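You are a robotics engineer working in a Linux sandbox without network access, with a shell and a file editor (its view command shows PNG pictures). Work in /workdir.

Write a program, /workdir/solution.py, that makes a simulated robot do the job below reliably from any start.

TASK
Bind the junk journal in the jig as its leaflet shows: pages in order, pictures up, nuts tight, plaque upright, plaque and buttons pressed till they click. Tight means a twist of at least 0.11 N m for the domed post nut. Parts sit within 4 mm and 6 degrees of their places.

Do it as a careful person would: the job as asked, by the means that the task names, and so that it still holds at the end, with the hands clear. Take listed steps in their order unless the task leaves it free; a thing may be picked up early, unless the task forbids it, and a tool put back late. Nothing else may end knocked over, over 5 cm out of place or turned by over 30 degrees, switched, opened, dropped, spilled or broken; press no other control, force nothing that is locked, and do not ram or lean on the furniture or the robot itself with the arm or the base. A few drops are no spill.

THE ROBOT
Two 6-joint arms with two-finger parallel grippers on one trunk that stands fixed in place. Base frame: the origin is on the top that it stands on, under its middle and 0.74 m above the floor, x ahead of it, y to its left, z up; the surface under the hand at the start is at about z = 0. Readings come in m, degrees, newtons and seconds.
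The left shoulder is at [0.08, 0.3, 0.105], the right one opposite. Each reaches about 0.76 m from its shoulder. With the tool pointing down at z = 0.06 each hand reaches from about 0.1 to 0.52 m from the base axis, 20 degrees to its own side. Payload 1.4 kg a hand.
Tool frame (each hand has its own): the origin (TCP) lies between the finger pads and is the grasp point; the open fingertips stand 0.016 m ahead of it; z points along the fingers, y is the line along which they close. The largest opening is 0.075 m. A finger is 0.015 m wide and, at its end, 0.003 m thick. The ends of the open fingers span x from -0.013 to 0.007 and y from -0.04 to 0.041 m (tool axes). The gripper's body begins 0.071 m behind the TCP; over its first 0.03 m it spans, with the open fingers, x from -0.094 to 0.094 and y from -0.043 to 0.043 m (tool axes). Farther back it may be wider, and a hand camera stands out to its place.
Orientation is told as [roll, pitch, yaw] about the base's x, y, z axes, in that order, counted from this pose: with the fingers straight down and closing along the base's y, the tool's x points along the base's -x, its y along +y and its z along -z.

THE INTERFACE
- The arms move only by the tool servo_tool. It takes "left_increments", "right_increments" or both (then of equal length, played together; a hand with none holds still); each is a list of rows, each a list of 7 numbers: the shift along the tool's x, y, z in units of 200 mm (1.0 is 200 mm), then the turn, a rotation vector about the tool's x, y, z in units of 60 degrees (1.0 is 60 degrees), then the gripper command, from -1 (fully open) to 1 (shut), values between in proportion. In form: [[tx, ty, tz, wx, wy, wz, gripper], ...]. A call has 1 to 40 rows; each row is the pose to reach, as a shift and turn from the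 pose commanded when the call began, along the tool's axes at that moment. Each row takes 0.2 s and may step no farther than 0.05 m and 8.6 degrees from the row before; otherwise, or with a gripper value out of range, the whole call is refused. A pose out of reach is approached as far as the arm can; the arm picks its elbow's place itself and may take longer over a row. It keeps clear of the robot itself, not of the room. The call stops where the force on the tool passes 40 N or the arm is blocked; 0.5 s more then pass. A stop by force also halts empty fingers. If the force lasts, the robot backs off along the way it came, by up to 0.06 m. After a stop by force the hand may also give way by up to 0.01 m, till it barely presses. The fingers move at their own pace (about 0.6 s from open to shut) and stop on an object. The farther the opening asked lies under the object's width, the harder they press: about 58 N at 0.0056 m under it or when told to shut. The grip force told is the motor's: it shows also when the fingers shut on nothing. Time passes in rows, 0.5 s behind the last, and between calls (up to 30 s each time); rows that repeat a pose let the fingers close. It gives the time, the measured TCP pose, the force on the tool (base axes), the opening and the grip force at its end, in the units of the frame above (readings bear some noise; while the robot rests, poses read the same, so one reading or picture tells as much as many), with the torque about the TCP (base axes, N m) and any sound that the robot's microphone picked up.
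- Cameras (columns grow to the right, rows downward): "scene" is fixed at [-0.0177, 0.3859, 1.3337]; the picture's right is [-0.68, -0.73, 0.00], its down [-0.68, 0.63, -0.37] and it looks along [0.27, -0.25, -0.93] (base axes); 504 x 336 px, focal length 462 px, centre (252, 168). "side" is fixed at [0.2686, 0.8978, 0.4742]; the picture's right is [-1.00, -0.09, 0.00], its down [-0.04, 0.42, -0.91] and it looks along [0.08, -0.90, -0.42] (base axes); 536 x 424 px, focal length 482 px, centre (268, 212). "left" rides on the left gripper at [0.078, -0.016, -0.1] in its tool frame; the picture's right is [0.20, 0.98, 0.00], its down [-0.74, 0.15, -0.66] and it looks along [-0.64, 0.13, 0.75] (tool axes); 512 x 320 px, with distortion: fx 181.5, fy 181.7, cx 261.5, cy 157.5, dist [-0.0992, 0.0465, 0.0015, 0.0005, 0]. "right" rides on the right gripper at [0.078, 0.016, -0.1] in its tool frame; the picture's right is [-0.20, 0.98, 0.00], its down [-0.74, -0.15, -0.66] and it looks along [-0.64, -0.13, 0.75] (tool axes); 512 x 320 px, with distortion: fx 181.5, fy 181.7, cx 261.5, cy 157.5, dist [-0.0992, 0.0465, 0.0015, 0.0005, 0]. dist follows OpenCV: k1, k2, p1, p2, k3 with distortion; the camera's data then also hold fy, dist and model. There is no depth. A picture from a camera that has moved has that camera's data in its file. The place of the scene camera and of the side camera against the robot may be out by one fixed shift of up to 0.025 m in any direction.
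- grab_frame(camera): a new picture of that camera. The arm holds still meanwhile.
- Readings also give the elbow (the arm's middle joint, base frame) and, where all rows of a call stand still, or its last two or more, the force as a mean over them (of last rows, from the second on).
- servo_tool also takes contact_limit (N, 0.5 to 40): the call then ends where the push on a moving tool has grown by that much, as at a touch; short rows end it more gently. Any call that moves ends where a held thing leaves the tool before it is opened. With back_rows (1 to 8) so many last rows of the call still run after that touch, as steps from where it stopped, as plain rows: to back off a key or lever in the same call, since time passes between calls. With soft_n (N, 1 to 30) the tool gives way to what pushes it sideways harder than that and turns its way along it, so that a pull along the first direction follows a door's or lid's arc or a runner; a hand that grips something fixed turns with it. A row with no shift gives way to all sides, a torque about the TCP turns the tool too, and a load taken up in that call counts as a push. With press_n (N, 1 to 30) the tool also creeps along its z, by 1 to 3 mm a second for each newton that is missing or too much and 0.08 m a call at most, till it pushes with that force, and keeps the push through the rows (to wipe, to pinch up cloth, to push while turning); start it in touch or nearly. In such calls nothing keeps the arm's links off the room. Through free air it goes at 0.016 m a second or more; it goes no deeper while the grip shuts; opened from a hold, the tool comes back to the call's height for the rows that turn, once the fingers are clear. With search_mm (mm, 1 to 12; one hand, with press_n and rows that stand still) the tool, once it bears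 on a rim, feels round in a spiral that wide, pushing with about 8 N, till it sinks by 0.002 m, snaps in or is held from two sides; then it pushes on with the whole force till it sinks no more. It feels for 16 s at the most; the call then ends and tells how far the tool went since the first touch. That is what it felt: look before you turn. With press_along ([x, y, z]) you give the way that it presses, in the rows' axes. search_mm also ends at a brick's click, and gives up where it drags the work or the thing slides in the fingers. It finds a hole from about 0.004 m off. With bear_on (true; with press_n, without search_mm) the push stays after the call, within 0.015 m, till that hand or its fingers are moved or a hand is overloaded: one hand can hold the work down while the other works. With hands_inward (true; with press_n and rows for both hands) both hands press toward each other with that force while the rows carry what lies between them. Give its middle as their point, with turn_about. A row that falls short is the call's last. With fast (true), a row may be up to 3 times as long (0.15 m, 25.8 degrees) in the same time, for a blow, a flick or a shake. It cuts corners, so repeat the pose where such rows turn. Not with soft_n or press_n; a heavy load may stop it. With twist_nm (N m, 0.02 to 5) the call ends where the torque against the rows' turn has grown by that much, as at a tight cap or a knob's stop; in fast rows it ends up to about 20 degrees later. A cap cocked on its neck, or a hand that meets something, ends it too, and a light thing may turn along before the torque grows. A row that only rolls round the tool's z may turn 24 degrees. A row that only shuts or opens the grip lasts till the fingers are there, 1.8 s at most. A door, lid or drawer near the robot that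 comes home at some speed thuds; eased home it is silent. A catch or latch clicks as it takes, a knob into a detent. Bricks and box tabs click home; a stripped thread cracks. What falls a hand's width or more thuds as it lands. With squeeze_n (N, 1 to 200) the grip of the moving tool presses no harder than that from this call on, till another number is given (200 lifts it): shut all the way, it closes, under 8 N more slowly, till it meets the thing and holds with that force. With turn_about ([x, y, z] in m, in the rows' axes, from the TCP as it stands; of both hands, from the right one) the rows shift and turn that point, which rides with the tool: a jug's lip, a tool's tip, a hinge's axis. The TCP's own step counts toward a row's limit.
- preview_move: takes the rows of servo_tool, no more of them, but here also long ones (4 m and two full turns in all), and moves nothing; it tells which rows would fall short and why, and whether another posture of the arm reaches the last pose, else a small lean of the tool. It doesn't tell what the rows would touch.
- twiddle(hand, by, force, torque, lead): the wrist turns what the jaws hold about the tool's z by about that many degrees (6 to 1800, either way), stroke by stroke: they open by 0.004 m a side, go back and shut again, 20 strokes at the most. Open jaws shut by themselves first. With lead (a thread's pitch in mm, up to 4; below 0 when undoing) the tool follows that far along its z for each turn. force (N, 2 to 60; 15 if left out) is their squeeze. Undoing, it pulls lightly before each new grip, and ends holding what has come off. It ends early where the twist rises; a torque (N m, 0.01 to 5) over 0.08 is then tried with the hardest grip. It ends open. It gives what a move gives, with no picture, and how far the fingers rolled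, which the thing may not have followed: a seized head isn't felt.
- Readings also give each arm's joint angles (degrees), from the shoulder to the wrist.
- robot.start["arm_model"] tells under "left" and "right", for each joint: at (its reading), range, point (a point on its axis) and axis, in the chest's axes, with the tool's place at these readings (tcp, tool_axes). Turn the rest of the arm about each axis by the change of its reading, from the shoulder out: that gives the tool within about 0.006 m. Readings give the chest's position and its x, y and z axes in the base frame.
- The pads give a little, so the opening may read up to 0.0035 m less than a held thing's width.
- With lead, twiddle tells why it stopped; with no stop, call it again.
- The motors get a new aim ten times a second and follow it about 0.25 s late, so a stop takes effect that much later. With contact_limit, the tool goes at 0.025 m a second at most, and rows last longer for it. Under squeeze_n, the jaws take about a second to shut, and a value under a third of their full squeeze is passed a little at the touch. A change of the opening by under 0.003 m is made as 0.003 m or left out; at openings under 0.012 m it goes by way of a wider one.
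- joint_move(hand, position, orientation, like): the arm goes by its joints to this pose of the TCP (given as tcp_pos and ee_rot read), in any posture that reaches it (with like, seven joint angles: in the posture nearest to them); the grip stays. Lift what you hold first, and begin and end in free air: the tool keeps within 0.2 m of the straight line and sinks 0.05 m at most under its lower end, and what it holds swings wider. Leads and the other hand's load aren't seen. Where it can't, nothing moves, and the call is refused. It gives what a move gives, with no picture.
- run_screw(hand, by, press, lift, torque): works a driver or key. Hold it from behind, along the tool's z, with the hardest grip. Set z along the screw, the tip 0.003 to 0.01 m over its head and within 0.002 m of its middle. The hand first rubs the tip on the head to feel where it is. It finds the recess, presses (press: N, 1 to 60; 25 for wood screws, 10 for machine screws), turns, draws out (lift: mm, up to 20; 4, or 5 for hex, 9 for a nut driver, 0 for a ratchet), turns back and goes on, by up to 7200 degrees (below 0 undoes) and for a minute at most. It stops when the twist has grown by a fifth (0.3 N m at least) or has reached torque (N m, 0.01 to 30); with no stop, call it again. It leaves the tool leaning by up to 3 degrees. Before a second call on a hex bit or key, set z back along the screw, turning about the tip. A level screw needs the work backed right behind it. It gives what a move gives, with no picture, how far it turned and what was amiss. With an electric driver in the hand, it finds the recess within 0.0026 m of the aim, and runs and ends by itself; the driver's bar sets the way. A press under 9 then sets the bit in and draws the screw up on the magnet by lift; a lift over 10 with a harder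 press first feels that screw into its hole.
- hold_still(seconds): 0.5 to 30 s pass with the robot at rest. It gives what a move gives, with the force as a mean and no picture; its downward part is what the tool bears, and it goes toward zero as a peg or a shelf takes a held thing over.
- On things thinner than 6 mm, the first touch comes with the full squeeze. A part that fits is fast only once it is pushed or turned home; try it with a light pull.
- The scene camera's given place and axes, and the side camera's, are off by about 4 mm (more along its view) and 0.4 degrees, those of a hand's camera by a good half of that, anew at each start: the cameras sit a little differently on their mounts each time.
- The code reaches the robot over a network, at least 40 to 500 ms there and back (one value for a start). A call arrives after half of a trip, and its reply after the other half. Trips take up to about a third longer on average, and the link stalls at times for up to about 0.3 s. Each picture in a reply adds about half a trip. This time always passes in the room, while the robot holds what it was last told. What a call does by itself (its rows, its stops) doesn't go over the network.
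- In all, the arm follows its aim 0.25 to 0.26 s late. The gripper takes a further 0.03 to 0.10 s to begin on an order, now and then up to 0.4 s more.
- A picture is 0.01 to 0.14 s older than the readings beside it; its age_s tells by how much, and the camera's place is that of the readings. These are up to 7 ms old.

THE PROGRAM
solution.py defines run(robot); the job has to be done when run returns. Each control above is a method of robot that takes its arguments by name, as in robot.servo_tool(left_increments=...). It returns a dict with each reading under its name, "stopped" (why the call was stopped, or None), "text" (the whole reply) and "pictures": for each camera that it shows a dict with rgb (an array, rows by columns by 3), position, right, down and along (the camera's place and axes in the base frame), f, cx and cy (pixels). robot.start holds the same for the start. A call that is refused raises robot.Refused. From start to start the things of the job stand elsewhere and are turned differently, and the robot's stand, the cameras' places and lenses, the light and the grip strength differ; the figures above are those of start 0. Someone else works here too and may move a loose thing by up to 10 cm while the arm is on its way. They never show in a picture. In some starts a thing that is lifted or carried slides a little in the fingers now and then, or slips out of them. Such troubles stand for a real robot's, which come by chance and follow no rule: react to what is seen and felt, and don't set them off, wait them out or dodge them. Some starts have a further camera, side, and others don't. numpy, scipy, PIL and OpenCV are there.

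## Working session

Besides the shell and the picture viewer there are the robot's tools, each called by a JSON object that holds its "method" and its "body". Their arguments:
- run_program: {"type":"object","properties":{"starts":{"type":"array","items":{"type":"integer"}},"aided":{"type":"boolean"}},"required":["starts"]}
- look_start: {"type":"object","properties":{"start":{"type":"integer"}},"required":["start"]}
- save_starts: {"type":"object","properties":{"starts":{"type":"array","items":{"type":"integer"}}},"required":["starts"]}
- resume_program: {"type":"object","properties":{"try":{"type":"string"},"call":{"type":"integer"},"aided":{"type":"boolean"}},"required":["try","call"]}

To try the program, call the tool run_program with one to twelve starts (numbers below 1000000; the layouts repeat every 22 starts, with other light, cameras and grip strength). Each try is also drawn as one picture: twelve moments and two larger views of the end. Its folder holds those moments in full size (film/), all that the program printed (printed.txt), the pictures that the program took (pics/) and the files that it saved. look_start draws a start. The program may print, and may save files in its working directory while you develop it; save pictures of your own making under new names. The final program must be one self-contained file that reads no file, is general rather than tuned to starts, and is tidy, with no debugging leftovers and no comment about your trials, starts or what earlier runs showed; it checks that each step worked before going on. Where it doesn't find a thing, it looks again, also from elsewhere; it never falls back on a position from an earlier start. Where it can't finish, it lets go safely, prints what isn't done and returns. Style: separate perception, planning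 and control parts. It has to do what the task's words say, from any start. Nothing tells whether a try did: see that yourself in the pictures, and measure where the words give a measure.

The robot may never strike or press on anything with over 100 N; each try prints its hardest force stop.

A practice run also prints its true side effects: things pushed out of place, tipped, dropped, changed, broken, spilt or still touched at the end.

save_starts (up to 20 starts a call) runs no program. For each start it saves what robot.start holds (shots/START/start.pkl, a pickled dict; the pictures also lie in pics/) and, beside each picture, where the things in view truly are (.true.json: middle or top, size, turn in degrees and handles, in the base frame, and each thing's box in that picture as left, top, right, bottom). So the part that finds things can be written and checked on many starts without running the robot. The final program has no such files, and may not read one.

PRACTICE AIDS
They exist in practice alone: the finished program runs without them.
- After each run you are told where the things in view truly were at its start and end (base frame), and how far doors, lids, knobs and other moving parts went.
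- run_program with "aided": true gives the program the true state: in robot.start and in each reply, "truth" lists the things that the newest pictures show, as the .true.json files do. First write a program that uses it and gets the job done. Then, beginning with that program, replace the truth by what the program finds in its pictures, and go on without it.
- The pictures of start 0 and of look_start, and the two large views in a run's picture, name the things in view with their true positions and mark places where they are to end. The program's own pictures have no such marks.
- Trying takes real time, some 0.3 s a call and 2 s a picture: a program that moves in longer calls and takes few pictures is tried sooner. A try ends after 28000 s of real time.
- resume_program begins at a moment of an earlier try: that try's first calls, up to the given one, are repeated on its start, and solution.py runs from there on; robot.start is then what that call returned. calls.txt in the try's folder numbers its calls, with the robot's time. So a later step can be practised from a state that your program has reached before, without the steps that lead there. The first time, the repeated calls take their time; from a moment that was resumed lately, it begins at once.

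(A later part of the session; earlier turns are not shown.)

```bash
cd /workdir; cat src/e_plans_small.py src/d_planning.py
```

```text
# =============================================================================
# Planning: the small parts
# =============================================================================

PART_ORDER = [("strip", POSTS.mean(0)), ("washer", POSTS[0]), ("washer", POSTS[1]), ("nut", POSTS[0]), ("nut", POSTS[1]),
              ("plaque", STUDS[0]), ("button", STUDS[1]), ("button", STUDS[2])]
TIP_DEPTHS = {"strip": 0.005, "washer": 0.004, "nut": 0.006, "button": 0.002, "plaque": 0.0025}
LEANS = (-28, -15, -7, 0, 8, 17, 30, 45)
FINGER_ROOM = 0.012
APPROACH = 0.05
HOVER = 0.022


def table_points(bench):
    """A grid over the table round the jig, wherever a part could lie."""
    grid = np.array(list(itertools.product(*(np.arange(low + 0.01, high - 0.01, 0.015) for low, high in SEARCH_AREA), [0.008])))
    points = apply(bench.jig, grid)
    free = points[:, 0] > 0.07
    for T, size in ((bench.jig, JIG_SIZE), (bench.rack, RACK_SIZE)):
        free &= (np.abs(apply(inverse(T), points)[:, :2]) > size[:2] / 2 + 0.008).any(1)
    for hand in HANDS:
        free &= np.linalg.norm(points[:, :2] - arm_base(hand)[:2], axis=1) > 0.06
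    return points[free]


def next_patch(bench, points):
    """The patch of these points that is most worth a look, its middle first."""
    distance = np.linalg.norm(points[:, None] - points, axis=-1)
    worth = np.exp(-0.5 * (np.linalg.norm(points - bench.jig[:3, 3] - 0.06 * Y, axis=1) / 0.2) ** 2)
    best = np.argmax(np.exp(-0.5 * (distance / 0.07) ** 2) @ worth)
    near = np.argsort(distance[best])[:(distance[best] < 0.13).sum()]
    return points[near[::len(near) // 40 + 1]]


def best_lookout(models, bench, postures, sight, seed):
    """The hand and the posture that suit a sight best; `postures` are those that the arms are in."""
    choices = []
    for hand, model in models.items():
        q, merit = viewpoints(Space(model, hand_balls(hand, 0), obstacles(bench)), sight, seed)
        merit -= 0.2 * effort(q, postures[hand]) + norm(sight.points[0, :2] - arm_base(hand)[:2])
        choices += [(merit[k], hand, q[k]) for k in np.argsort(-merit)[:1]]
    if not choices:
        raise Trouble("no hand finds a place to look from")
    return max(choices, key=lambda choice: choice[0])[1:]


def is_round(kind):
    return PART_SIZES[kind][0] == PART_SIZES[kind][1]


def seat_of(bench, kind, spot):
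    """The pose that a part has when it is home over that spot of the jig."""
    below = {"washer": ["strip"], "nut": ["strip", "washer"]}.get(kind, [])
    return bench.jig @ pose(spot + (stack_top(LEAFLET_ORDER) + sum(PART_SIZES[name][2] for name in below)) * Z)


def spins(kind):
    """The turns about its own z that leave a part as it is."""
    return pose(R=turns(2, {"strip": [0, 180], "plaque": [0]}.get(kind, np.arange(0, 360, 15))))


def part_balls(kind, T):
    """Balls that cover a part with the pose T."""
    size = np.array(PART_SIZES[kind])
    long = int(np.argmax(size))
    steps = np.linspace(-1, 1, int(size[long] / 0.021) + 1) * max(size[long] / 2 - 0.01, 0)
    return placed(T, np.array([[*(step * np.eye(3)[long] + size[2] / 2 * Z), 0.012] for step in steps]))


def part_outline(kind):
    """Points on the edges of a part, among them those that it can stand on."""
    return np.vstack([apply(solid.T, points) for solid in part_shape(kind) for points in solid.outline(np.array([9, 9, -9]), 0.001)[0]])


def hint_box(hint):
    half = {"strip": (0.072, 0.012), "plaque": (0.013, 0.027)}.get(hint.look, (0.011, 0.011))
    return Box(level(hint.T), (*half, hint.T[2, 3] + (0.009 if hint.look == "brass" else 0.003)))


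def small_obstacles(bench, near, reach=0.15, spare=0.002):
    """Boxes round the low things within a hand's reach of a point, widened by `spare`, but for a part that lies there."""
    wider = np.array([spare, spare, 0])
    boxes = [Box(bench.tray, TRAY_SIZE * [0.5, 0.5, 1] + wider), Box(bench.jig, np.array([0.105, 0.011, 0.004]) + wider),
             Box(bench.jig, (*COVER_SIZE[:2] / 2, stack_top(bench.laid))), *post_boxes(bench)]
    boxes += [Box(pose(arm_base(hand) * [1, 1, 0]), (0.037, 0.1, 0.02)) for hand in HANDS]
    boxes += [Box(part.T, np.array(PART_SIZES[part.kind]) * [0.5, 0.5, 1]) for part in bench.mounted]
    for kind, T in bench.tray_parts():
        if kind == "strip":
            boxes += [Box(level(T) @ pose(side * 0.022 * X), (0.004 + spare, 0.018, T[2, 3])) for side in (-1, 1)]
        elif norm((T[:3, 3] - near)[:2]) > 0.008:
            boxes.append(Box(level(T), (0.009, 0.009, T[2, 3] + 0.002)))
    boxes += [hint_box(hint) for hint in bench.likely_hints() if norm((hint.T[:3, 3] - near)[:2]) > 0.011]
    return [box for box in boxes if box.gap(np.array([[*near, reach]])) < 0]


def work_space(model, bench, near, width):
    """The room for a hand that works at a point with a part of that width between its fingers."""
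    leaflet = max(0.205, near[0] - bench.jig[0, 3] + 0.025)
    boxes = obstacles(bench, jig_top=LINING, floor=0.0, leaflet=leaflet) + small_obstacles(bench, near)
    return Space(model, fine_hand_balls(model.hand, width, width + FINGER_ROOM), boxes)


def fitness(space, tools, distance=APPROACH):
    """How well the arm can work at each tool pose, coming from `distance` behind: about 1 is well, below 0 not at all."""
    q = space.model.joints(np.stack([tools, backed(tools, distance / 3), backed(tools, distance)], 1))
    result = np.minimum((np.minimum(joint_room(q), (np.nan_to_num(q[..., 2]) - 25) / 2).min(1) - 2) / 14, 1)
    able = np.flatnonzero(result > 0)
    if len(able):
        gap = space.gaps(q[able, 0]).min(1)
        result[able] = np.where(gap > 0.0005, result[able], -1)
        able = able[gap > 0.0005]
    if len(able):
        gap = space.gaps(q[able, 1:].reshape(-1, 6)).min(1).reshape(-1, 2)
        result[able] = np.minimum(result[able], np.where(gap > 0.0005, 0.3 + gap / [0.02, 0.03], -1).min(1))
    return result


class Grasp(NamedTuple):
    """A hold on a small part, the width between the fingers, and whether the part can go home in this hold."""
    hold: Hold
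    width: float
    final: bool


def pinches(kind, stance):
    """Ways to pinch a part in that stance: the tool's poses in its frame, the widths, and how sure each pinch is."""
    size, up = PART_SIZES[kind], stance[2, :3]
    if is_round(kind):
        level_line = unit(np.cross(up, Z)) if tilt_of(stance) > 1 else X
        lines = [(turn(Z, angle) @ level_line, size[0]) for angle in range(0, 360, 15)]
    else:
        lines = [(side * np.eye(3)[axis], size[axis]) for side in (-1, 1) for axis in (0, 1) if size[axis] < 0.06]
    found, asides = [], (-0.003, 0, 0.003, *{"strip": (-0.045, 0.045), "plaque": (-0.015, 0.015)}.get(kind, ()))
    for (across, width), lean, share, aside in itertools.product(lines, LEANS, (1, 0.6, 0.2, -0.4), asides):
        if abs(across @ up) < 0.45 and (share > 0 or size[2] > 0.005) and (lean * aside <= 0 if abs(aside) < 0.01 else width < 0.03):
            along = turn(across, -lean) @ unit(across * (across @ up) - up)
            R = np.stack([np.cross(across, along), across, along], 1)
            tip = size[2] / 2 * Z + aside * unit(np.cross(across, -up)) + share * TIP_DEPTHS[kind] * along
            sureness = share - 2.5 * np.sqrt(abs(aside)) - 5 * width - abs(across @ up)
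            found.append((pose(tip - FINGER_REACH * along, R), width, sureness))
    return (np.array(column) for column in zip(*found))


def best_seat(model, bench, kind, seat, hold, width):
    """The way round in which the arm best gets a held part home, and how well."""
    seats = seat @ spins(kind)
    space = work_space(model, bench, seat[:3, 3], width)
    merits = fitness(space, shifted(seats, 0.004 * Z) @ hold, POST_TOP + HOVER - seat[2, 3])
    merits -= 0.002 * np.nan_to_num(np.abs(model.joints(seats @ hold)[:, 5]))
    return seats[np.argmax(merits)], merits.max()


def grasp_options(model, bench, kind, stance, seat):
    """Grasps of a part in that stance, and their merits, wherever it lies: the sooner it gets home, the better."""
    options, homes = [], {}
    for T, width, sureness in zip(*pinches(kind, stance)):
        lean, home = np.degrees(np.arccos(max(-1, min(-T[2, 2], 1)))), -1
        if tilt_of(stance) < 3 and (norm(T[:2, 3]) < 1e-4 and lean < 1 if kind == "nut" else lean < 31):
            way = tuple(np.r_[T[2], () if is_round(kind) else T[:2, [1, 3]].ravel()].round(3))
            if way not in homes:
                homes[way] = best_seat(model, bench, kind, seat, T, width)[1]
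            home = homes[way]
        left_over = max(lean - (45 if T[2, 0] < 0 else 28), 0)
        prospect = (1 + min(home, 0.7) if home > 0 else 0) - lean / 60 - (left_over > 20)
        options.append((sureness + prospect, Grasp(Hold(model.hand, T), width, home > 0)))
    return options


def workable(model, bench, near, places, grasps):
    """Fitness of each grasp for a part at each of the poses `places`, as an array (places, grasps)."""
    holds, widths = np.array([grasp.hold.T for grasp in grasps]), np.array([grasp.width for grasp in grasps])
    merits = np.zeros((len(places), len(grasps)))
    for width in set(widths):
        tools = (places[:, None] @ holds[widths == width]).reshape(-1, 4, 4)
        merits[:, widths == width] = fitness(work_space(model, bench, near, width), tools).reshape(len(places), -1)
    return np.where(merits > 0, np.minimum(merits, 0.7), -np.inf)


def plan_grasp(models, bench, part, seat, shun=()):
    """The best grasp of a lying part, unlike the holds in `shun` that have failed."""
    choices = []
    for hand, model in models.items():
        merits, grasps = zip(*grasp_options(model, bench, part.kind, part.T, seat))
        worn = [sum(old.hand == hand and apart(old.T, grasp.hold.T)[1] < 40 for old in shun) for grasp in grasps]
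        choices += zip(workable(model, bench, part_middle(part), part.T[None], grasps)[0] + merits - 0.7 * np.array(worn), grasps)
    merit, grasp = max(choices, key=lambda choice: choice[0])
    if merit == -np.inf:
        raise Trouble(f"no hand can take the {part.kind} where it lies")
    return grasp


def free_spots(bench, kind, near, count=10):
    """Places on the table, well apart, that have room for a part and are handy to the arms."""
    points = table_points(bench) * [1, 1, 0]
    boxes = obstacles(bench)[1:] + small_obstacles(bench, bench.jig[:3, 3], reach=1.0)
    room = np.min([box.gap(np.c_[points, np.zeros(len(points))][:, None]) for box in boxes], 0) - max(PART_SIZES[kind]) / 2
    reach = np.min([np.abs(np.linalg.norm(points[:, :2] - arm_base(hand)[:2], axis=1) - 0.28) for hand in HANDS], 0)
    worth = 25 * np.minimum(room, 0.03) - 3 * reach - np.linalg.norm(points - near, axis=1)
    spots = []
    for k in np.argsort(-worth):
        if len(spots) < count and room[k] > 0.004 and all(norm(points[k] - spot) > 0.03 for _, spot in spots):
            spots.append((worth[k], points[k]))
    return spots


def plan_set_down(models, bench, part, grasp, seat):
    """The pose at which to let a part go on the table, upright if that can be, so that it can be taken better."""
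    (hand, hold), kind, yaws = grasp.hold, part.kind, turns(2, np.arange(0, 360, 15))
    middle, outline = PART_SIZES[kind][2] / 2 * Z, part_outline(kind)

    def standing(spot, attitudes):
        return pose(spot - (attitudes @ (outline - middle).T)[:, 2].min(1)[:, None] * Z, attitudes) @ pose(-middle)

    for stance, tips in ((np.eye(3), np.arange(-20, 21, 5)), (part.T[:3, :3], np.zeros(1))):
        later = {}
        for taker, model in models.items():
            options = sorted(grasp_options(model, bench, kind, pose(R=stance), seat), key=lambda option: option[0])
            later[taker] = list(zip(*{option[1].hold.T[:3, :3].round(2).tobytes(): option for option in options}.values()))
        best, most = None, -np.inf
        for worth, spot in free_spots(bench, kind, part.T[:3, 3]):
            rests = shifted(standing(spot, yaws @ stance), 0.004 * Z)
            outlook = np.max([(workable(models[taker], bench, spot, rests, [grasps[k] for k in top]) + np.array(merits)[top]).max(1)
                              for taker, (merits, grasps) in later.items() for top in [np.argsort(merits)[::-1][:24]]], 0)
            for tip in tips:
                places = standing(spot, yaws @ stance @ turn(hold[:3, 1], tip))
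                drop = max(0.001 - Box(pose(-Z), (9, 9, 1)).gap(placed(places[0] @ hold, fine_hand_balls(hand, grasp.width))), 0)
                if drop < 0.005:
                    places = shifted(places, drop * Z)
                    merits = workable(models[hand], bench, spot, places, [grasp])[:, 0] + outlook + worth - 100 * drop - abs(tip) / 30
                    if merits.max() > most:
                        best, most = places[np.argmax(merits)], merits.max()
        if best is not None:
            return best
    raise Trouble(f"there is no place to set the {kind} down")
# =============================================================================
# Planning: collision model and paths
# =============================================================================

FINGER_BALLS = np.array([
    [0.000, 0.000, 0.011, 0.005], [-0.007, 0.000, 0.010, 0.005], [0.001, 0.000, -0.003, 0.006],
    [-0.014, 0.000, -0.004, 0.006], [0.000, 0.001, -0.017, 0.007], [-0.023, 0.001, -0.015, 0.007],
    [-0.002, 0.004, -0.032, 0.009], [-0.020, 0.004, -0.032, 0.009], [-0.038, 0.003, -0.029, 0.009],
    [-0.058, 0.006, -0.043, 0.011], [-0.006, 0.011, -0.051, 0.014], [-0.032, 0.011, -0.051, 0.014],
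    [-0.083, 0.008, -0.051, 0.013]])
TIP_BALLS = np.array([[x, radius, z, radius] for z, radius, back in ((0.0145, 0.0015, -0.0065), (0.008, 0.002, -0.0125),
                                                                     (0.0, 0.0022, -0.019), (-0.009, 0.0025, -0.028))
                      for x in np.linspace(back, 0.007 - radius, 4)])
BODY_BALLS = np.array(
    [[x, y, -0.083, 0.019] for x in (-0.075, -0.04, -0.005) for y in (-0.024, 0.024)]
    + [[-0.044, 0, -0.11, 0.032], [-0.044, 0, -0.14, 0.031], [-0.044, 0, -0.17, 0.033], [-0.083, 0, -0.105, 0.018],
       [0.0, 0, -0.122, 0.011], [0.027, 0, -0.12, 0.011], [0.054, 0, -0.117, 0.012]])
WRIST_BALLS = np.array([[0, 0, 0, 0.04], [0.037, 0, 0.02, 0.035], [WRIST_LINK, 0, 0.068, 0.042]])
FOREARM_BALLS = np.array([[x, 0, 0.06, 0.034] for x in np.linspace(0, 0.21, 6)] + [[0, 0, 0.02, 0.05]])
UPPER_ARM_BALLS = np.array([[0, 0, z, 0.038] for z in np.linspace(0, 0.22, 6)])
NO_BALLS = np.zeros((0, 4))


def hand_balls(hand, opening):
    """Balls (x, y, z, radius) that cover a hand, in its tool frame; the fingers come first."""
    finger = FINGER_BALLS + [0, opening / 2, 0, 0]
    camera = [[0.086, 0.016 * MIRROR[hand], -0.11, 0.019]]
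    return np.vstack([finger, finger * [1, -1, 1, 1], BODY_BALLS, camera])


def fine_hand_balls(hand, *openings):
    """The same with the fingertips as slender as they are, at each of the openings."""
    fingers = np.vstack([TIP_BALLS + [0, opening / 2, 0, 0] for opening in openings])
    rest = hand_balls(hand, max(openings))
    return np.vstack([fingers, fingers * [1, -1, 1, 1], rest[rest[:, 2] < -0.01]])


def placed(T, balls):
    """Balls carried by the pose or poses T."""
    centres = balls[:, :3] @ np.swapaxes(T[..., :3, :3], -1, -2) + T[..., None, :3, 3]
    return np.concatenate([centres, np.broadcast_to(balls[:, 3:], centres.shape[:-1] + (1,))], -1)


def ball_gap(a, b):
    """Least gap between two sets of balls, per leading index."""
    square = (a[..., :3] ** 2).sum(-1)[..., :, None] + (b[..., :3] ** 2).sum(-1)[..., None, :] \
        - 2 * a[..., :3] @ np.swapaxes(b[..., :3], -1, -2)
    return (np.sqrt(np.maximum(square, 0)) - a[..., :, None, 3] - b[..., None, :, 3]).min((-1, -2))


class Box:
    """An obstacle: pose of its middle and its half sizes."""

    def __init__(self, T, half):
        self.T, self.half = T, np.asarray(half, float)

    def gap(self, balls):
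        d = np.abs((balls[..., :3] - self.T[:3, 3]) @ self.T[:3, :3]) - self.half
        outside = np.sqrt((np.maximum(d, 0) ** 2).sum(-1))
        return (outside + np.minimum(d.max(-1), 0) - balls[..., 3]).min(-1)


def arm_balls(model, q, carried):
    """Balls of the hand (with its load) and wrist, of the forearm, and of the upper arm with the foot."""
    upper, fore, wrist, tool = model.links(q)
    foot = placed(model.foot, np.array([[*arm_base(model.hand)[:2], z, 0.04] for z in (0.02, 0.06)]))
    inner = placed(upper, UPPER_ARM_BALLS)
    inner = np.concatenate([inner, np.broadcast_to(foot, inner.shape[:-2] + foot.shape)], -2)
    return np.concatenate([placed(tool, carried), placed(wrist, WRIST_BALLS)], -2), placed(fore, FOREARM_BALLS), inner


class Space:
    """The room in which one arm moves: boxes, the other arm, and the arm itself."""

    def __init__(self, model, carried, boxes, other_balls=None):
        self.model, self.carried, self.boxes, self.other_balls = model, carried, boxes, other_balls

    def gaps(self, q):
        """Clearance (m) to each obstacle for postures q (n, 6), as an array (n, obstacles)."""
        outer, fore, inner = arm_balls(self.model, np.nan_to_num(q), self.carried)
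        moving = np.concatenate([outer, fore, inner[..., 2:len(UPPER_ARM_BALLS), :]], -2)
        gaps = [box.gap(moving) for box in self.boxes]
        gaps.append(ball_gap(outer, inner) - 0.008)
        gaps.append(ball_gap(outer[..., :len(self.carried), :], fore[..., :-3, :]))
        if self.other_balls is not None:
            gaps.append(ball_gap(moving, self.other_balls))
        return np.stack(gaps, -1)

    def clearance(self, q):
        return np.where(joint_room(q) > 0, self.gaps(q).min(-1), -1.0)

    def route(self, start, goal, margin=0.025):
        """Postures that lead from start to goal; the margin shrinks only as far as the two ends demand."""
        ends = np.array([start, goal])
        end_gaps, end_tools = self.gaps(ends) - 0.002, self.model.tool(ends)

        def free(q):
            tools = self.model.tool(q)
            need = np.full((len(q), end_gaps.shape[1]), margin)
            for gap, tool in zip(end_gaps, end_tools):
                away = np.linalg.norm(tools[:, :3, 3] - tool[:3, 3], axis=1)
                need = np.minimum(need, gap + 0.2 * np.maximum(away - 0.02, 0)[:, None])
            return (self.gaps(q) >= need).all(1) & (joint_room(q) > min(2, joint_room(ends).min() - 1))

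        def leg(a, b):
            steps = int(np.abs((b - a) * [1, 1, 1, 0.7, 0.6, 0.4]).max() / 1.5) + 2
            return a + (b - a) * np.linspace(0, 1, steps)[1:, None]

        def open_between(a, b):
            q = leg(a, b)
            return free(q[len(q) // 2::6]).all() and free(q).all()

        way = [start, goal] if open_between(start, goal) else self.grow_trees(start, goal, leg, free)
        short, i = [way[0]], 0
        while i < len(way) - 1:
            i = next(j for j in range(len(way) - 1, i, -1) if j == i + 1 or open_between(way[i], way[j]))
            short.append(way[i])
        return short

    def paced(self, way):
        """One posture for each row along the way; the rows are short where things are near."""
        q = np.vstack([way[0]] + [np.linspace(a, b, int(np.abs(b - a).max()) + 2)[1:] for a, b in zip(way, way[1:])])
        tools = self.model.tool(q)
        steps = inverse(tools[:-1]) @ tools[1:]
        shift, angle = np.linalg.norm(steps[:, :3, 3], axis=1), np.linalg.norm(rotation_vector(steps[:, :3, :3]), axis=1)
        longest = np.clip(0.6 * ndimage.minimum_filter1d(self.gaps(q[1:]).min(1), 7), 0.009, 0.045)
        cost = np.max([(shift + 0.08 * angle) / longest, shift / 0.035, np.degrees(angle) / 6,
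                       np.abs(np.diff(q, axis=0)).max(1) / 9], axis=0)
        total = np.r_[0, np.cumsum(cost + 1e-9)]
        marks = np.r_[np.linspace(0, total[-1], int(total[-1]) + 2)[1:-1], total[-1] - min(0.2, total[-1] / 4), total[-1]]
        return np.stack([np.interp(marks, total, column) for column in q.T], 1)

    def grow_trees(self, start, goal, leg, free):
        """Two random trees, grown from both ends till they meet."""
        rng = np.random.default_rng(0)
        trees = [([start], [-1]), ([goal], [-1])]
        low, high = JOINT_RANGE[:, 0] + [60, 30, 25, 5, 8, 4], JOINT_RANGE[:, 1] - [80, 40, 15, 3, 8, 4]

        def extend(tree, target):
            nodes, parents = tree
            near = int(np.argmin(np.linalg.norm((np.array(nodes) - target) * [1, 1, 1, 0.6, 0.5, 0.3], axis=1)))
            q = leg(nodes[near], target)
            good = free(q)
            count = len(q) if good.all() else int(np.argmin(good)) - 1
            if count > 0:
                nodes.append(q[count - 1])
                parents.append(near)
            return count > 0, count == len(q)

        def branch(tree):
            nodes, parents = tree
            way, i = [], len(nodes) - 1
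            while i >= 0:
                way.append(nodes[i])
                i = parents[i]
            return way

        for n in range(1200):
            a, b = trees[n % 2], trees[1 - n % 2]
            centre = a[0][rng.integers(len(a[0]))] if n % 3 else start + (goal - start) * rng.random()
            spread = min(8 + n / 2, 40) * np.array([0.7, 1, 1, 1, 1, 0.8])
            if extend(a, np.clip(centre + rng.normal(size=6) * spread, low, high))[0] and extend(b, a[0][-1])[1]:
                return branch(trees[0])[::-1] + branch(trees[1])[1:]
        raise Trouble(f"no free way for the {self.model.hand} arm")


def straight_way(model, start, T, step):
    """Postures that take the tool straight from where it is at `start` to T."""
    origin = model.tool(start)
    d = difference(origin, T)
    count = int(max(norm(d[:3]) / step, norm(d[3:]) / min(8 * step, 0.1))) + 1
    return model.joints(np.array([origin @ nudge(d * n / count) for n in range(1, count + 1)]))
```

```bash
cd /workdir; cat src/c_things.py src/c_things_small.py
```

```text
# =============================================================================
# Perception: the things of the job
# =============================================================================

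TABLE, WOOD, DARK_WOOD, BRASS = (185, 175, 158), (185, 130, 80), (80, 55, 45), (150, 110, 45)
LEDGER, CARD, MAROON, GOLD = (190, 175, 130), (215, 205, 190), (60, 22, 28), (200, 160, 80)

JIG_SIZE = np.array([0.1628, 0.1226, 0.04])
COVER_SIZE = np.array([0.142, 0.102, 0.004])
PAGE_SIZE = np.array([0.136, 0.096, 0.001])
LINING, POST_TOP, POST_DIAMETER = 0.044, 0.071, 0.0045
POSTS = np.array([[-0.04, 0.038, 0.0], [0.04, 0.038, 0.0]])
STUDS = np.array([[0.028, -0.01, 0.0], [-0.008, -0.01, 0.0], [-0.04, -0.01, 0.0]])

SHEETS = {"ledger": LEDGER, "green": (30, 95, 55), "yellow": (200, 170, 45), "blue": (50, 70, 110),
          "purple": (75, 40, 125), "pink": (205, 140, 160), "red": (135, 25, 30), "cover": (75, 24, 34)}
LEAFLET_ORDER = ["blue", "ledger", "red", "green", "ledger", "pink", "ledger", "yellow", "purple", "ledger", "cover"]
SLOTS = ["ledger"] * 4 + ["green", "yellow", "blue", "purple", "pink", "red", "cover"]
SLOT_PITCH, SLOT_RISE, LEAN = 0.0254, 0.004, 6.0
RACK_SIZE = np.array([0.286, 0.116, 0.045])


def sheet_size(name):
    return COVER_SIZE if name == "cover" else PAGE_SIZE


def sheet_holes(name):
    return POSTS if name == "cover" else POSTS - 0.002 * Y


def sheet_solid(name, T=np.eye(4), shade=1.0):
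    """A page or the front cover: x runs to its top, y to its holes, z out of its picture."""
    kind, back = (Block, SHEETS[name]) if name == "cover" else (Card, LEDGER if name == "ledger" else CARD)
    return kind(T[:3, 3], sheet_size(name), shade * np.array(back), tuple(shade * c for c in SHEETS[name]), T[:3, :3])


def sheet_shape(name):
    """A sheet with its holes and the border that is printed on it."""
    size = sheet_size(name)
    face = size[2] / 2 * Z
    shape = [sheet_solid(name)] + [Round(hole + side * face, 0.0057, 2e-5, UNKNOWN) for hole in sheet_holes(name) for side in (-1, 1)]
    if name in ("green", "blue", "purple", "red"):
        shape.append(Frame(face, (size - 0.0054) * [1, 1, 0], UNKNOWN))
    if name == "blue":
        shape.append(Block(face, (*(size[:2] - 0.0125), 1e-5), CARD))
    return shape


def sheet_corners(name):
    return np.array(list(itertools.product((-1, 0, 1), (-1, 1), (0,)))) * sheet_size(name) / 2


def stack_top(laid):
    return LINING + sum(sheet_size(name)[2] for name in laid)


def jig_shape(laid=()):
    """The jig with the back cover, its posts, and the sheets that lie on it."""
    fences = [((0, 0.0554), (0.12, 0.0086)), ((0, -0.0554), (0.12, 0.0086)),
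              ((0.0754, 0), (0.0086, 0.08)), ((-0.0754, 0), (0.0086, 0.08))]
    top = stack_top(laid)
    shape = [Block((0, 0, JIG_SIZE[2] / 2), JIG_SIZE, WOOD), Block((0, 0, LINING - 0.002), COVER_SIZE, MAROON, LEDGER)]
    shape += [Block((*at, 0.042), (*size, 0.004), DARK_WOOD) for at, size in fences]
    shape += [post_solid(post, top) for post in POSTS]
    if laid:
        name, size = laid[-1], (*sheet_size(laid[-1])[:2], top - LINING)
        middle = (0, (POSTS - sheet_holes(name))[0, 1], (top + LINING) / 2)
        shape.append(Block(middle, size, LEDGER, SHEETS[name], edges=name == "cover"))
    if "cover" in laid:
        shape += [Block((0, -0.0111, top), (0.121, 0.0652, 1e-4), GOLD), Block((0, 0.0239, top), (0.123, 0.0048, 2e-4), CARD)]
        shape += [stud_solid(stud, top) for stud in STUDS]
    return shape


def post_solid(post, top):
    return Round(post + (POST_TOP + top) / 2 * Z, POST_DIAMETER, POST_TOP - top, BRASS)


def stud_solid(stud, top):
    return Round(stud + (top + 0.0004) * Z, 0.0093, 0.0005, (85, 62, 25))


def slot_pose(slot, lean=LEAN):
    """Where a sheet stands in the rack's frame."""
    foot = pose(((slot - 5) * SLOT_PITCH, 0, 0.006 + slot * SLOT_RISE), turn(Y, lean - 90))
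    return foot @ pose(X * sheet_size(SLOTS[slot])[0] / 2)


def upright_in(slot):
    """Where a sheet stands free of both walls of its slot."""
    return pose(0.001 * X) @ slot_pose(slot, 0.0)


def rack_shape(leans):
    """The rack with the sheets that are left in it; `leans` maps their slots to their lean."""
    wedge = Wedge((0, 0, RACK_SIZE[2] / 2), RACK_SIZE, SLOT_RISE / SLOT_PITCH, (85, 52, 38))
    return [wedge] + [sheet_solid(SLOTS[slot], slot_pose(slot, lean), 0.7) for slot, lean in leans.items()]


def find_on_table(view, shape, area, yaws, pixels):
    """The best fit of a shape that stands somewhere in the area, or None."""
    loose = freedoms((0.008, 0.008, 0.003), (0, 0, 3))
    fits = [Fit([view], shape, T, loose, behind=TABLE).search(300) for T in scan(view, shape, area, yaws, TABLE, pixels)]
    return max(fits, key=lambda fit: fit.support.sum(), default=None)


def level(T, height=0.0):
    """The pose set level at that height."""
    return flat_pose((T[0, 3], T[1, 3], height), yaw_of(T))


def locate_jig(view, bench, shift=0.003, degrees=0.7, around=()):
    """Fits the jig, given the doubt about the camera's pose."""
    loose = camera_freedoms(view, bench.jig, shift, degrees)
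    fit = Fit([view], jig_shape(bench.laid), bench.jig, loose, [*bench.solids()[1:], *around], TABLE)
    return fit.search(3000 if shift > 0.005 else 700)


def locate_rack(view, bench, shift=0.002):
    """Fits the rack, given the doubt about its place."""
    loose = np.vstack([freedoms((shift, shift, 0), (0, 0, 250 * shift)), camera_freedoms(view, bench.rack, 0.002, 0.5)])
    return Fit([view], rack_shape(bench.leans), bench.rack, loose, bench.solids()[:1], TABLE).search(1000)


def locate_in_rack(view, bench, rack, slot):
    """Fits one sheet, which may lean either way in its slot, given the rack's pose as this view shows it."""
    name, rest = SLOTS[slot], {k: lean for k, lean in bench.leans.items() if k != slot}
    loose = freedoms((0.0005, 0.0015, 0.001), (0, 4, 0), pivot=-X * sheet_size(name)[0] / 2)
    return Fit([view], [sheet_solid(name, shade=0.7)], rack @ slot_pose(slot, bench.leans[slot]), loose,
               [(rack, rack_shape(rest))]).search(500)


def locate_held(view, name, guess, pinch, slip, doubt, around=()):
    """Fits a sheet held at `pinch` (its own frame), which may have slid by `slip`; the hand's place is in `doubt`."""
    loose = freedoms((slip, slip, doubt), (400 * doubt, 400 * doubt, 700 * slip), pivot=pinch)
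    return Fit([view], sheet_shape(name), guess, loose, around).search(1500 if slip > 0.002 else 600)
# =============================================================================
# Perception: the small parts, and all that is known of the bench
# =============================================================================

SEARCH_AREA = np.array([[-0.26, 0.215], [-0.22, 0.345]])
TRAY_SIZE = np.array([0.24, 0.15, 0.008])
TRAY_SEATS = [("strip", (0.045, 0.045, 0.016)), ("washer", (0.085, -0.035, 0.017)), ("washer", (0.04, -0.035, 0.017))]
PART_SIZES = {"strip": (0.142, 0.022, 0.004), "washer": (0.018, 0.018, 0.002), "nut": (0.02, 0.02, 0.0175),
              "button": (0.02, 0.02, 0.007), "plaque": (0.024, 0.052, 0.008)}
LOOKS = {"strip": "strip", "washer": "brass", "nut": "brass", "button": "button", "plaque": "plaque"}
PART_MATCH = 0.17
PART_COUNTS = {"strip": 1, "brass": 4, "button": 2, "plaque": 1}

# How dark the plaque's face is, by the millimetre, as it looks when upright.
GREETINGS = np.array([[float(c) for c in row] for row in """
10000000000000000000000000000000000000000000011
10000000000000000000000000000000000000000000011
10000112110000000000000000111000000000000000011
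10001234321000000000000111232100000000000000001
10012354432110000000111233343100100111111100001
10013553332222222222222576443222221233222211001
10014642123555555545655797664466643566656531001
10014653235677888789875786676688966888878741001
10013665556655798679864686676788866889878842001
10012478755543576456643565565666654799766631001
10001368633321233223322233333333322477533211001
10001466421110111111110111111111111465211100001
10001243210000000000000000000000001232100000001
10000111100000000000000000000000000111000000001
10000000000000000000000000000000000000000000001
10000000000000000000000000000000000000000000001
11000000000000000000000000000000000000000001111
""".split()], np.float32)[::-1, ::-1]


class Part(NamedTuple):
    """A small part and the pose of the middle of its underside."""
    kind: str
    T: np.ndarray


class Hint(NamedTuple):
    """Something on the table that looks like a part: what it looks like, how much so, and how good the view was."""
    look: str
    strength: float
    T: np.ndarray
    quality: float


def part_shape(kind):
    size = PART_SIZES[kind]
    middle = size[2] / 2 * Z
    if kind == "strip":
        return [Block(middle, size, (80, 55, 48))] + [Round((x, 0, size[2]), 0.0057, 2e-5, UNKNOWN) for x in POSTS[:, 0]]
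    if kind == "washer":
        return [Round(middle, size[0], size[2], (150, 120, 50), by_hue=True), Round(2 * middle, 0.0058, 2e-5, UNKNOWN)]
    if kind == "nut":
        return [Round(z * Z, diameter, height, (160, 115, 45), by_hue=True)
                for z, diameter, height in ((0.009, 0.02, 0.009), (0.00225, 0.013, 0.0045), (0.0148, 0.0085, 0.0026))]
    if kind == "button":
        return [Round(middle, size[0], size[2], (25, 100, 105), by_hue=True)]
    return [Block(middle, size, (75, 45, 35), (215, 205, 185))]


def part_middle(part):
    return apply(part.T, PART_SIZES[part.kind][2] / 2 * Z)


def tilt_of(T):
    """Degrees by which the z axis is off the vertical."""
    return float(np.degrees(np.arccos(np.clip(T[2, 2], -1, 1))))


def tray_shape():
    return [Block(TRAY_SIZE[2] / 2 * Z, TRAY_SIZE, (205, 145, 85), by_hue=True)]


class Bench:
    """What is known of the things on the table."""

    def __init__(self, jig):
        self.jig, self.rack, self.tray = jig, None, None
        self.leans = dict.fromkeys(range(len(SLOTS)), LEAN)
        self.laid, self.mounted, self.hints = [], [], []

    def sheet_in(self, slot):
        return self.rack @ slot_pose(slot, self.leans[slot])

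    def solids(self):
        """Poses and shapes of the jig, the rack and the parts on the journal."""
        rack = [] if self.rack is None else [(self.rack, rack_shape(self.leans))]
        return [(self.jig, jig_shape(self.laid)), *rack, *((part.T, part_shape(part.kind)) for part in self.mounted)]

    def ground(self, points):
        """Height of what lies flat under the points: the table, the tray or the jig's clamps."""
        x, y = np.abs(np.moveaxis(apply(inverse(self.jig), points), -1, 0))[:2]
        on_tray = (np.abs(apply(inverse(self.tray), points)[..., :2]) < TRAY_SIZE[:2] / 2).all(-1)
        return np.maximum(TRAY_SIZE[2] * on_tray, 0.004 * ((x < 0.105) & (y < 0.011)))

    def forget(self, look, point, radius=0.013):
        self.hints = [hint for hint in self.hints if hint.look != look or norm((hint.T[:3, 3] - point)[:2]) > radius]

    def expect(self, part):
        """Notes that a part is known to lie there."""
        self.forget(LOOKS[part.kind], part_middle(part))
        self.hints.append(Hint(LOOKS[part.kind], 5.0, level(pose(part_middle(part), part.T[:3, :3]), part.T[2, 3] + 0.008), 9.0))

    def take_in(self, view):
        """Takes over the hints of a view, wherever it shows the table about as well as the earlier views did."""
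        round_about = 0.011 * np.array([X, Y, -X, -Y]) + 0.003 * Z
        self.hints = [hint for hint in self.hints if view_quality(view, self, hint.T[:3, 3] + round_about).min() < 0.7 * hint.quality]
        self.hints += [new for new in spot_parts(view, self)
                       if all(old.look != new.look or norm((old.T - new.T)[:2, 3]) > 0.013 for old in self.hints)]

    def tray_parts(self):
        return [Part(kind, self.tray @ pose(seat)) for kind, seat in TRAY_SEATS]

    def likely_hints(self):
        """The strongest hints, as many of each look as there are parts still to be mounted."""
        left = Counter(PART_COUNTS) - Counter(LOOKS[part.kind] for part in self.mounted)
        ranked = sorted((hint for hint in self.hints if hint.strength > 1.3), key=lambda hint: -hint.strength)
        return [hint for look, count in left.items() for hint in [hint for hint in ranked if hint.look == look][:count]]


def blobs(measure, valid, points, step, threshold):
    """Places where a measure stands out from its surroundings over the size of a small part, and by how many thresholds."""
    weight = valid.astype(np.float32)
    centre, surround = (cv2.GaussianBlur(measure * weight, (0, 0), s / step) / (cv2.GaussianBlur(weight, (0, 0), s / step) + 0.02)
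                        for s in (0.004, 0.016))
    rise = (centre - surround) * valid / threshold
    peaks = (rise == ndimage.maximum_filter(rise, int(0.02 / step))) & (rise > 1)
    return [(strength, pose(point)) for strength, point in zip(rise[peaks], points[peaks])]


def lettering(light, valid, points, step):
    """Poses at which the brightness of a plan looks roughly like the plaque's word."""
    size = int(0.052 / step) | 1
    light = cv2.GaussianBlur(light, (0, 0), 0.0008 / step) - cv2.GaussianBlur(light, (0, 0), 0.012 / step)
    best, yaws = np.zeros_like(light), np.zeros_like(light)
    for yaw in range(0, 360, 8):
        M = cv2.getRotationMatrix2D(np.array(GREETINGS.shape[::-1]) / 2 - 0.5, yaw, 0.001 / step)
        M[:, 2] += size // 2 + 0.5 - np.array(GREETINGS.shape[::-1]) / 2
        inside = np.float32(cv2.warpAffine(np.ones_like(GREETINGS), M, (size, size)) > 0.99)
        word = -cv2.warpAffine(GREETINGS, M, (size, size))
        word = (word - word[inside > 0].mean()) * inside
        mean, square = (cv2.filter2D(image, -1, inside / inside.sum()) for image in (light, light ** 2))
        score = cv2.filter2D(light, -1, word / norm(word)) / np.sqrt((np.abs(square - mean ** 2) + 0.001) * inside.sum())
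        yaws[score > best] = yaw
        best = np.maximum(best, score)
    best *= ndimage.minimum_filter(valid, int(0.016 / step))
    peaks = (best == ndimage.maximum_filter(best, int(0.04 / step))) & (best > 0.6)
    return [flat_pose(point, yaw) for point, yaw in zip(points[peaks], yaws[peaks])]


def word_match(view, face):
    """How well the plaque's word is seen on the x-y plane of `face`, leaving out all that a plain stripe would show too."""
    def detail(image):
        image = image - image.mean(-1, keepdims=True)
        return image - image.mean(-2, keepdims=True)

    light = cv2.GaussianBlur(tones(view.plan(face, (0.0101, 0.0261), 0.001)[0])[..., 0], (0, 0), 0.7)
    seen, word = detail(np.lib.stride_tricks.sliding_window_view(light, GREETINGS.shape)), -detail(GREETINGS)
    return float(((seen * word).sum((-1, -2)) / norm(word) / np.sqrt((seen ** 2 + 1e-4).sum((-1, -2)))).max())


def read_plaque(view, face):
    """How well the word is seen, in thresholds, and the pose of the face turned so that the word reads right."""
    match, face = max(((word_match(view, face @ flat_pose((0, 0, 0), yaw)), face @ flat_pose((0, 0, 0), yaw)) for yaw in (0, 180)),
                      key=lambda found: found[0])
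    return match / 0.6, face


def view_quality(view, bench, points):
    """How well the view shows these points near the table: 0 if hidden, 1 from 0.3 m straight above."""
    clear = cast(view.eye, points.reshape(-1, 3), bench.solids(), UNKNOWN)[1].reshape(points.shape[:-1]) > 1.0
    distance = np.linalg.norm(points - view.eye, axis=-1)
    return (clear & view.shows(points)) * 0.3 * (view.eye[2] - points[..., 2]) ** 2 / distance ** 3


def spot_parts(view, bench, step=0.0015):
    """Hints of brass, of buttons and of the plaque on the table round the jig."""
    image, _, points = view.plan(bench.jig @ pose((*SEARCH_AREA.mean(1), 0.01)), np.ptp(SEARCH_AREA, axis=1) / 2, step)
    valid = view_quality(view, bench, points) > 0.3
    if not valid.any():
        return []
    light, warmth, green = np.moveaxis(tones(image), -1, 0)
    found = {"brass": blobs((green - 0.05 * warmth) * (warmth > 0), valid, points, step, 0.06),
             "button": blobs(green - warmth, valid, points, step, 0.35),
             "plaque": [read_plaque(view, face) for face in lettering(light, valid, points, step)]}
    hints = []
    for look, places in found.items():
        for strength, T in (place for place in places if place[0] > 1):
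            ray = view.eye - T[:3, 3]
            raised = shifted(T, ray / ray[2] * bench.ground(T[:3, 3]))
            hints.append(Hint(look, strength, raised, float(view_quality(view, bench, T[None, :3, 3])[0])))
    return hints


def resting(bench, kind, T):
    """The pose in which a part rests upright with its middle over T, or leans on an edge there."""
    size, foot = np.array(PART_SIZES[kind]), np.array(list(itertools.product(np.linspace(-1, 1, 9), repeat=2)))
    if size[0] == size[1]:
        foot = foot[np.linalg.norm(foot, axis=1) <= 1]
    foot = np.c_[foot * (0.005 if kind == "nut" else size[:2] / 2 - 0.0015), np.zeros(len(foot))]
    heights = bench.ground(apply(level(T), foot))
    if kind == "nut" or np.ptp(heights) == 0:
        return level(T, heights.max())
    height, *slope = linprog([1, 0, 0], -np.c_[np.ones(len(foot)), foot[:, :2]], -heights, bounds=[(0, 1), (-1, 1), (-1, 1)]).x
    R = rotation(np.cross(Z, [-slope[0], -slope[1], 1]) * np.sinc(np.arctan(norm(slope)) / np.pi) ** -1 / norm([*slope, 1]))
    return level(T, height + size[2] / 2) @ pose(R=R) @ pose(-size[2] / 2 * Z)


def stances(bench, kind, T):
    """The poses that a part may have if its middle is over T."""
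    for seat in bench.tray_parts():
        if seat.kind == kind and norm((seat.T - T)[:2, 3]) < 0.008:
            return [level(T, seat.T[2, 3])]
    upright = resting(bench, kind, T)
    if kind != "nut":
        return [upright]
    lying = [flat_pose(0.01 * Z, yaw) @ pose(R=turn(Y, 90)) @ pose(-0.009 * Z) for yaw in range(0, 360, 30)]
    return [upright] + [level(T, float(bench.ground(T[:3, 3]))) @ side for side in lying]


def surroundings(bench):
    return [*bench.solids(), (bench.tray, tray_shape())]


def refit_part(view, bench, part, shift, rise, tilt, yaw, tries=300):
    """Fits a lying part, given the doubts about its place, its height, its tilt and its yaw."""
    middle = PART_SIZES[part.kind][2] / 2 * Z
    yaw = 0 if PART_SIZES[part.kind][0] == PART_SIZES[part.kind][1] and tilt_of(part.T) < 1 else yaw
    loose = freedoms((shift, shift, rise), (tilt, tilt, yaw), part.T[:3, :3].T, middle)
    return Fit([view], part_shape(part.kind), part.T, loose, surroundings(bench), TABLE).search(tries, pixels=2.5)


def find_tray(view, bench):
    x, y = bench.jig[:2, 3]
    return find_on_table(view, tray_shape(), ((x - 0.15, x + 0.15), (y + 0.13, y + 0.28)), range(-42, 55, 6), 8)


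def has_hole(view, washer):
    """Whether the middle of a round brass part is darker and less yellow than its rim, as it is on a washer."""
    face = washer @ pose(PART_SIZES["washer"][2] * Z)
    image, _, points = view.plan(face, (0.008, 0.008), 0.0005)
    radius = np.linalg.norm(points - face[:3, 3], axis=-1)
    light, _, green = tones(image)[radius < 0.002].mean(0) - np.median(tones(image)[np.abs(radius - 0.0065) < 0.001], axis=0)
    return light < 0 and green < -0.065


def knurl_evidence(view, nut):
    """Above 0 where the stripes that a nut shows when it lies on its side run along the axis of this pose."""
    middle = part_middle(Part("nut", nut))
    facing = unit(view.eye - middle)
    across = unit(np.cross(nut[:3, 2], facing))
    image, _, points = view.plan(pose(middle, np.stack([across, np.cross(facing, across), facing], 1)), (0.008, 0.008), 0.0005)
    a, b = (slope[np.linalg.norm(points - middle, axis=-1) < 0.007] for slope in np.gradient(tones(image)[..., 0]))
    weight = 1 / (np.hypot(a, b) + 0.02)
    return float(weight @ (a * a - b * b) / (weight @ (a * a + b * b) + 1e-9)) - 0.33


def locate_lying(view, bench, kind, T):
    """The best fit of a part of that kind whose middle is near T."""
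    fits = []
    for stance in stances(bench, kind, T):
        leans = kind != "nut" and tilt_of(stance) > 1
        fits.append(refit_part(view, bench, Part(kind, stance), 0.003, 0.002 if leans else 0.0005, 6 * leans, 8))
    return max(fits, key=lambda fit: fit.match + (0.25 * knurl_evidence(view, fit.T) if tilt_of(fit.T) > 70 else 0))


def identify(view, bench, kind, T):
    """The part of that kind which the view shows near T, or None."""
    fit = locate_lying(view, bench, kind, T)
    show(fit, "lying_" + kind, round(tilt_of(fit.T)), fit.T[:3, 3] * 1e3)  #DBG
    part = Part(kind, fit.T)
    if fit.match < PART_MATCH:
        return None
    if LOOKS[kind] == "brass":
        washer = fit if kind == "washer" else locate_lying(view, bench, "washer", T)
        return part if (washer.match > PART_MATCH and has_hole(view, washer.T)) == (kind == "washer") else None
    if kind == "plaque":
        face = pose(PART_SIZES[kind][2] * Z)
        strength, top = read_plaque(view, part.T @ face)
        return Part(kind, top @ inverse(face)) if strength > 1.2 else None
    return part


def locate_in_hand(view, bench, part, tool, slip=0.0015):
    """Fits a held part, which may lie otherwise between the pads than thought, or have slid."""
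    middle = PART_SIZES[part.kind][2] / 2 * Z
    loose = freedoms((slip + 0.0005, 0.0015, slip / 2), (0.5, 1200 * slip, 0 if part.kind in ("nut", "washer", "button") else 0.7),
                     part.T[:3, :3].T @ tool[:3, :3], middle)
    return Fit([view], part_shape(part.kind), part.T, loose, surroundings(bench)).search(600, pixels=2.5)


def locate_pin(view, bench, spot, around):
    """Fits the post or stud at that spot of the jig."""
    top = max([stack_top(bench.laid)] + [part.T[2, 3] + PART_SIZES[part.kind][2] for part in bench.mounted
                                         if part.kind in ("strip", "washer") and spot[1] > 0])
    solid = post_solid(spot, min(top, POST_TOP - 0.005)) if spot[1] > 0 else stud_solid(spot, top)
    cover = [solid for solid in jig_shape(bench.laid) if not isinstance(solid, Round)]
    things = [(bench.jig, cover), *((part.T, part_shape(part.kind)) for part in bench.mounted), *around]
    return Fit([view], [solid], bench.jig, freedoms((0.001, 0.001, 0), 0), things).search(200, pixels=1.5)
```

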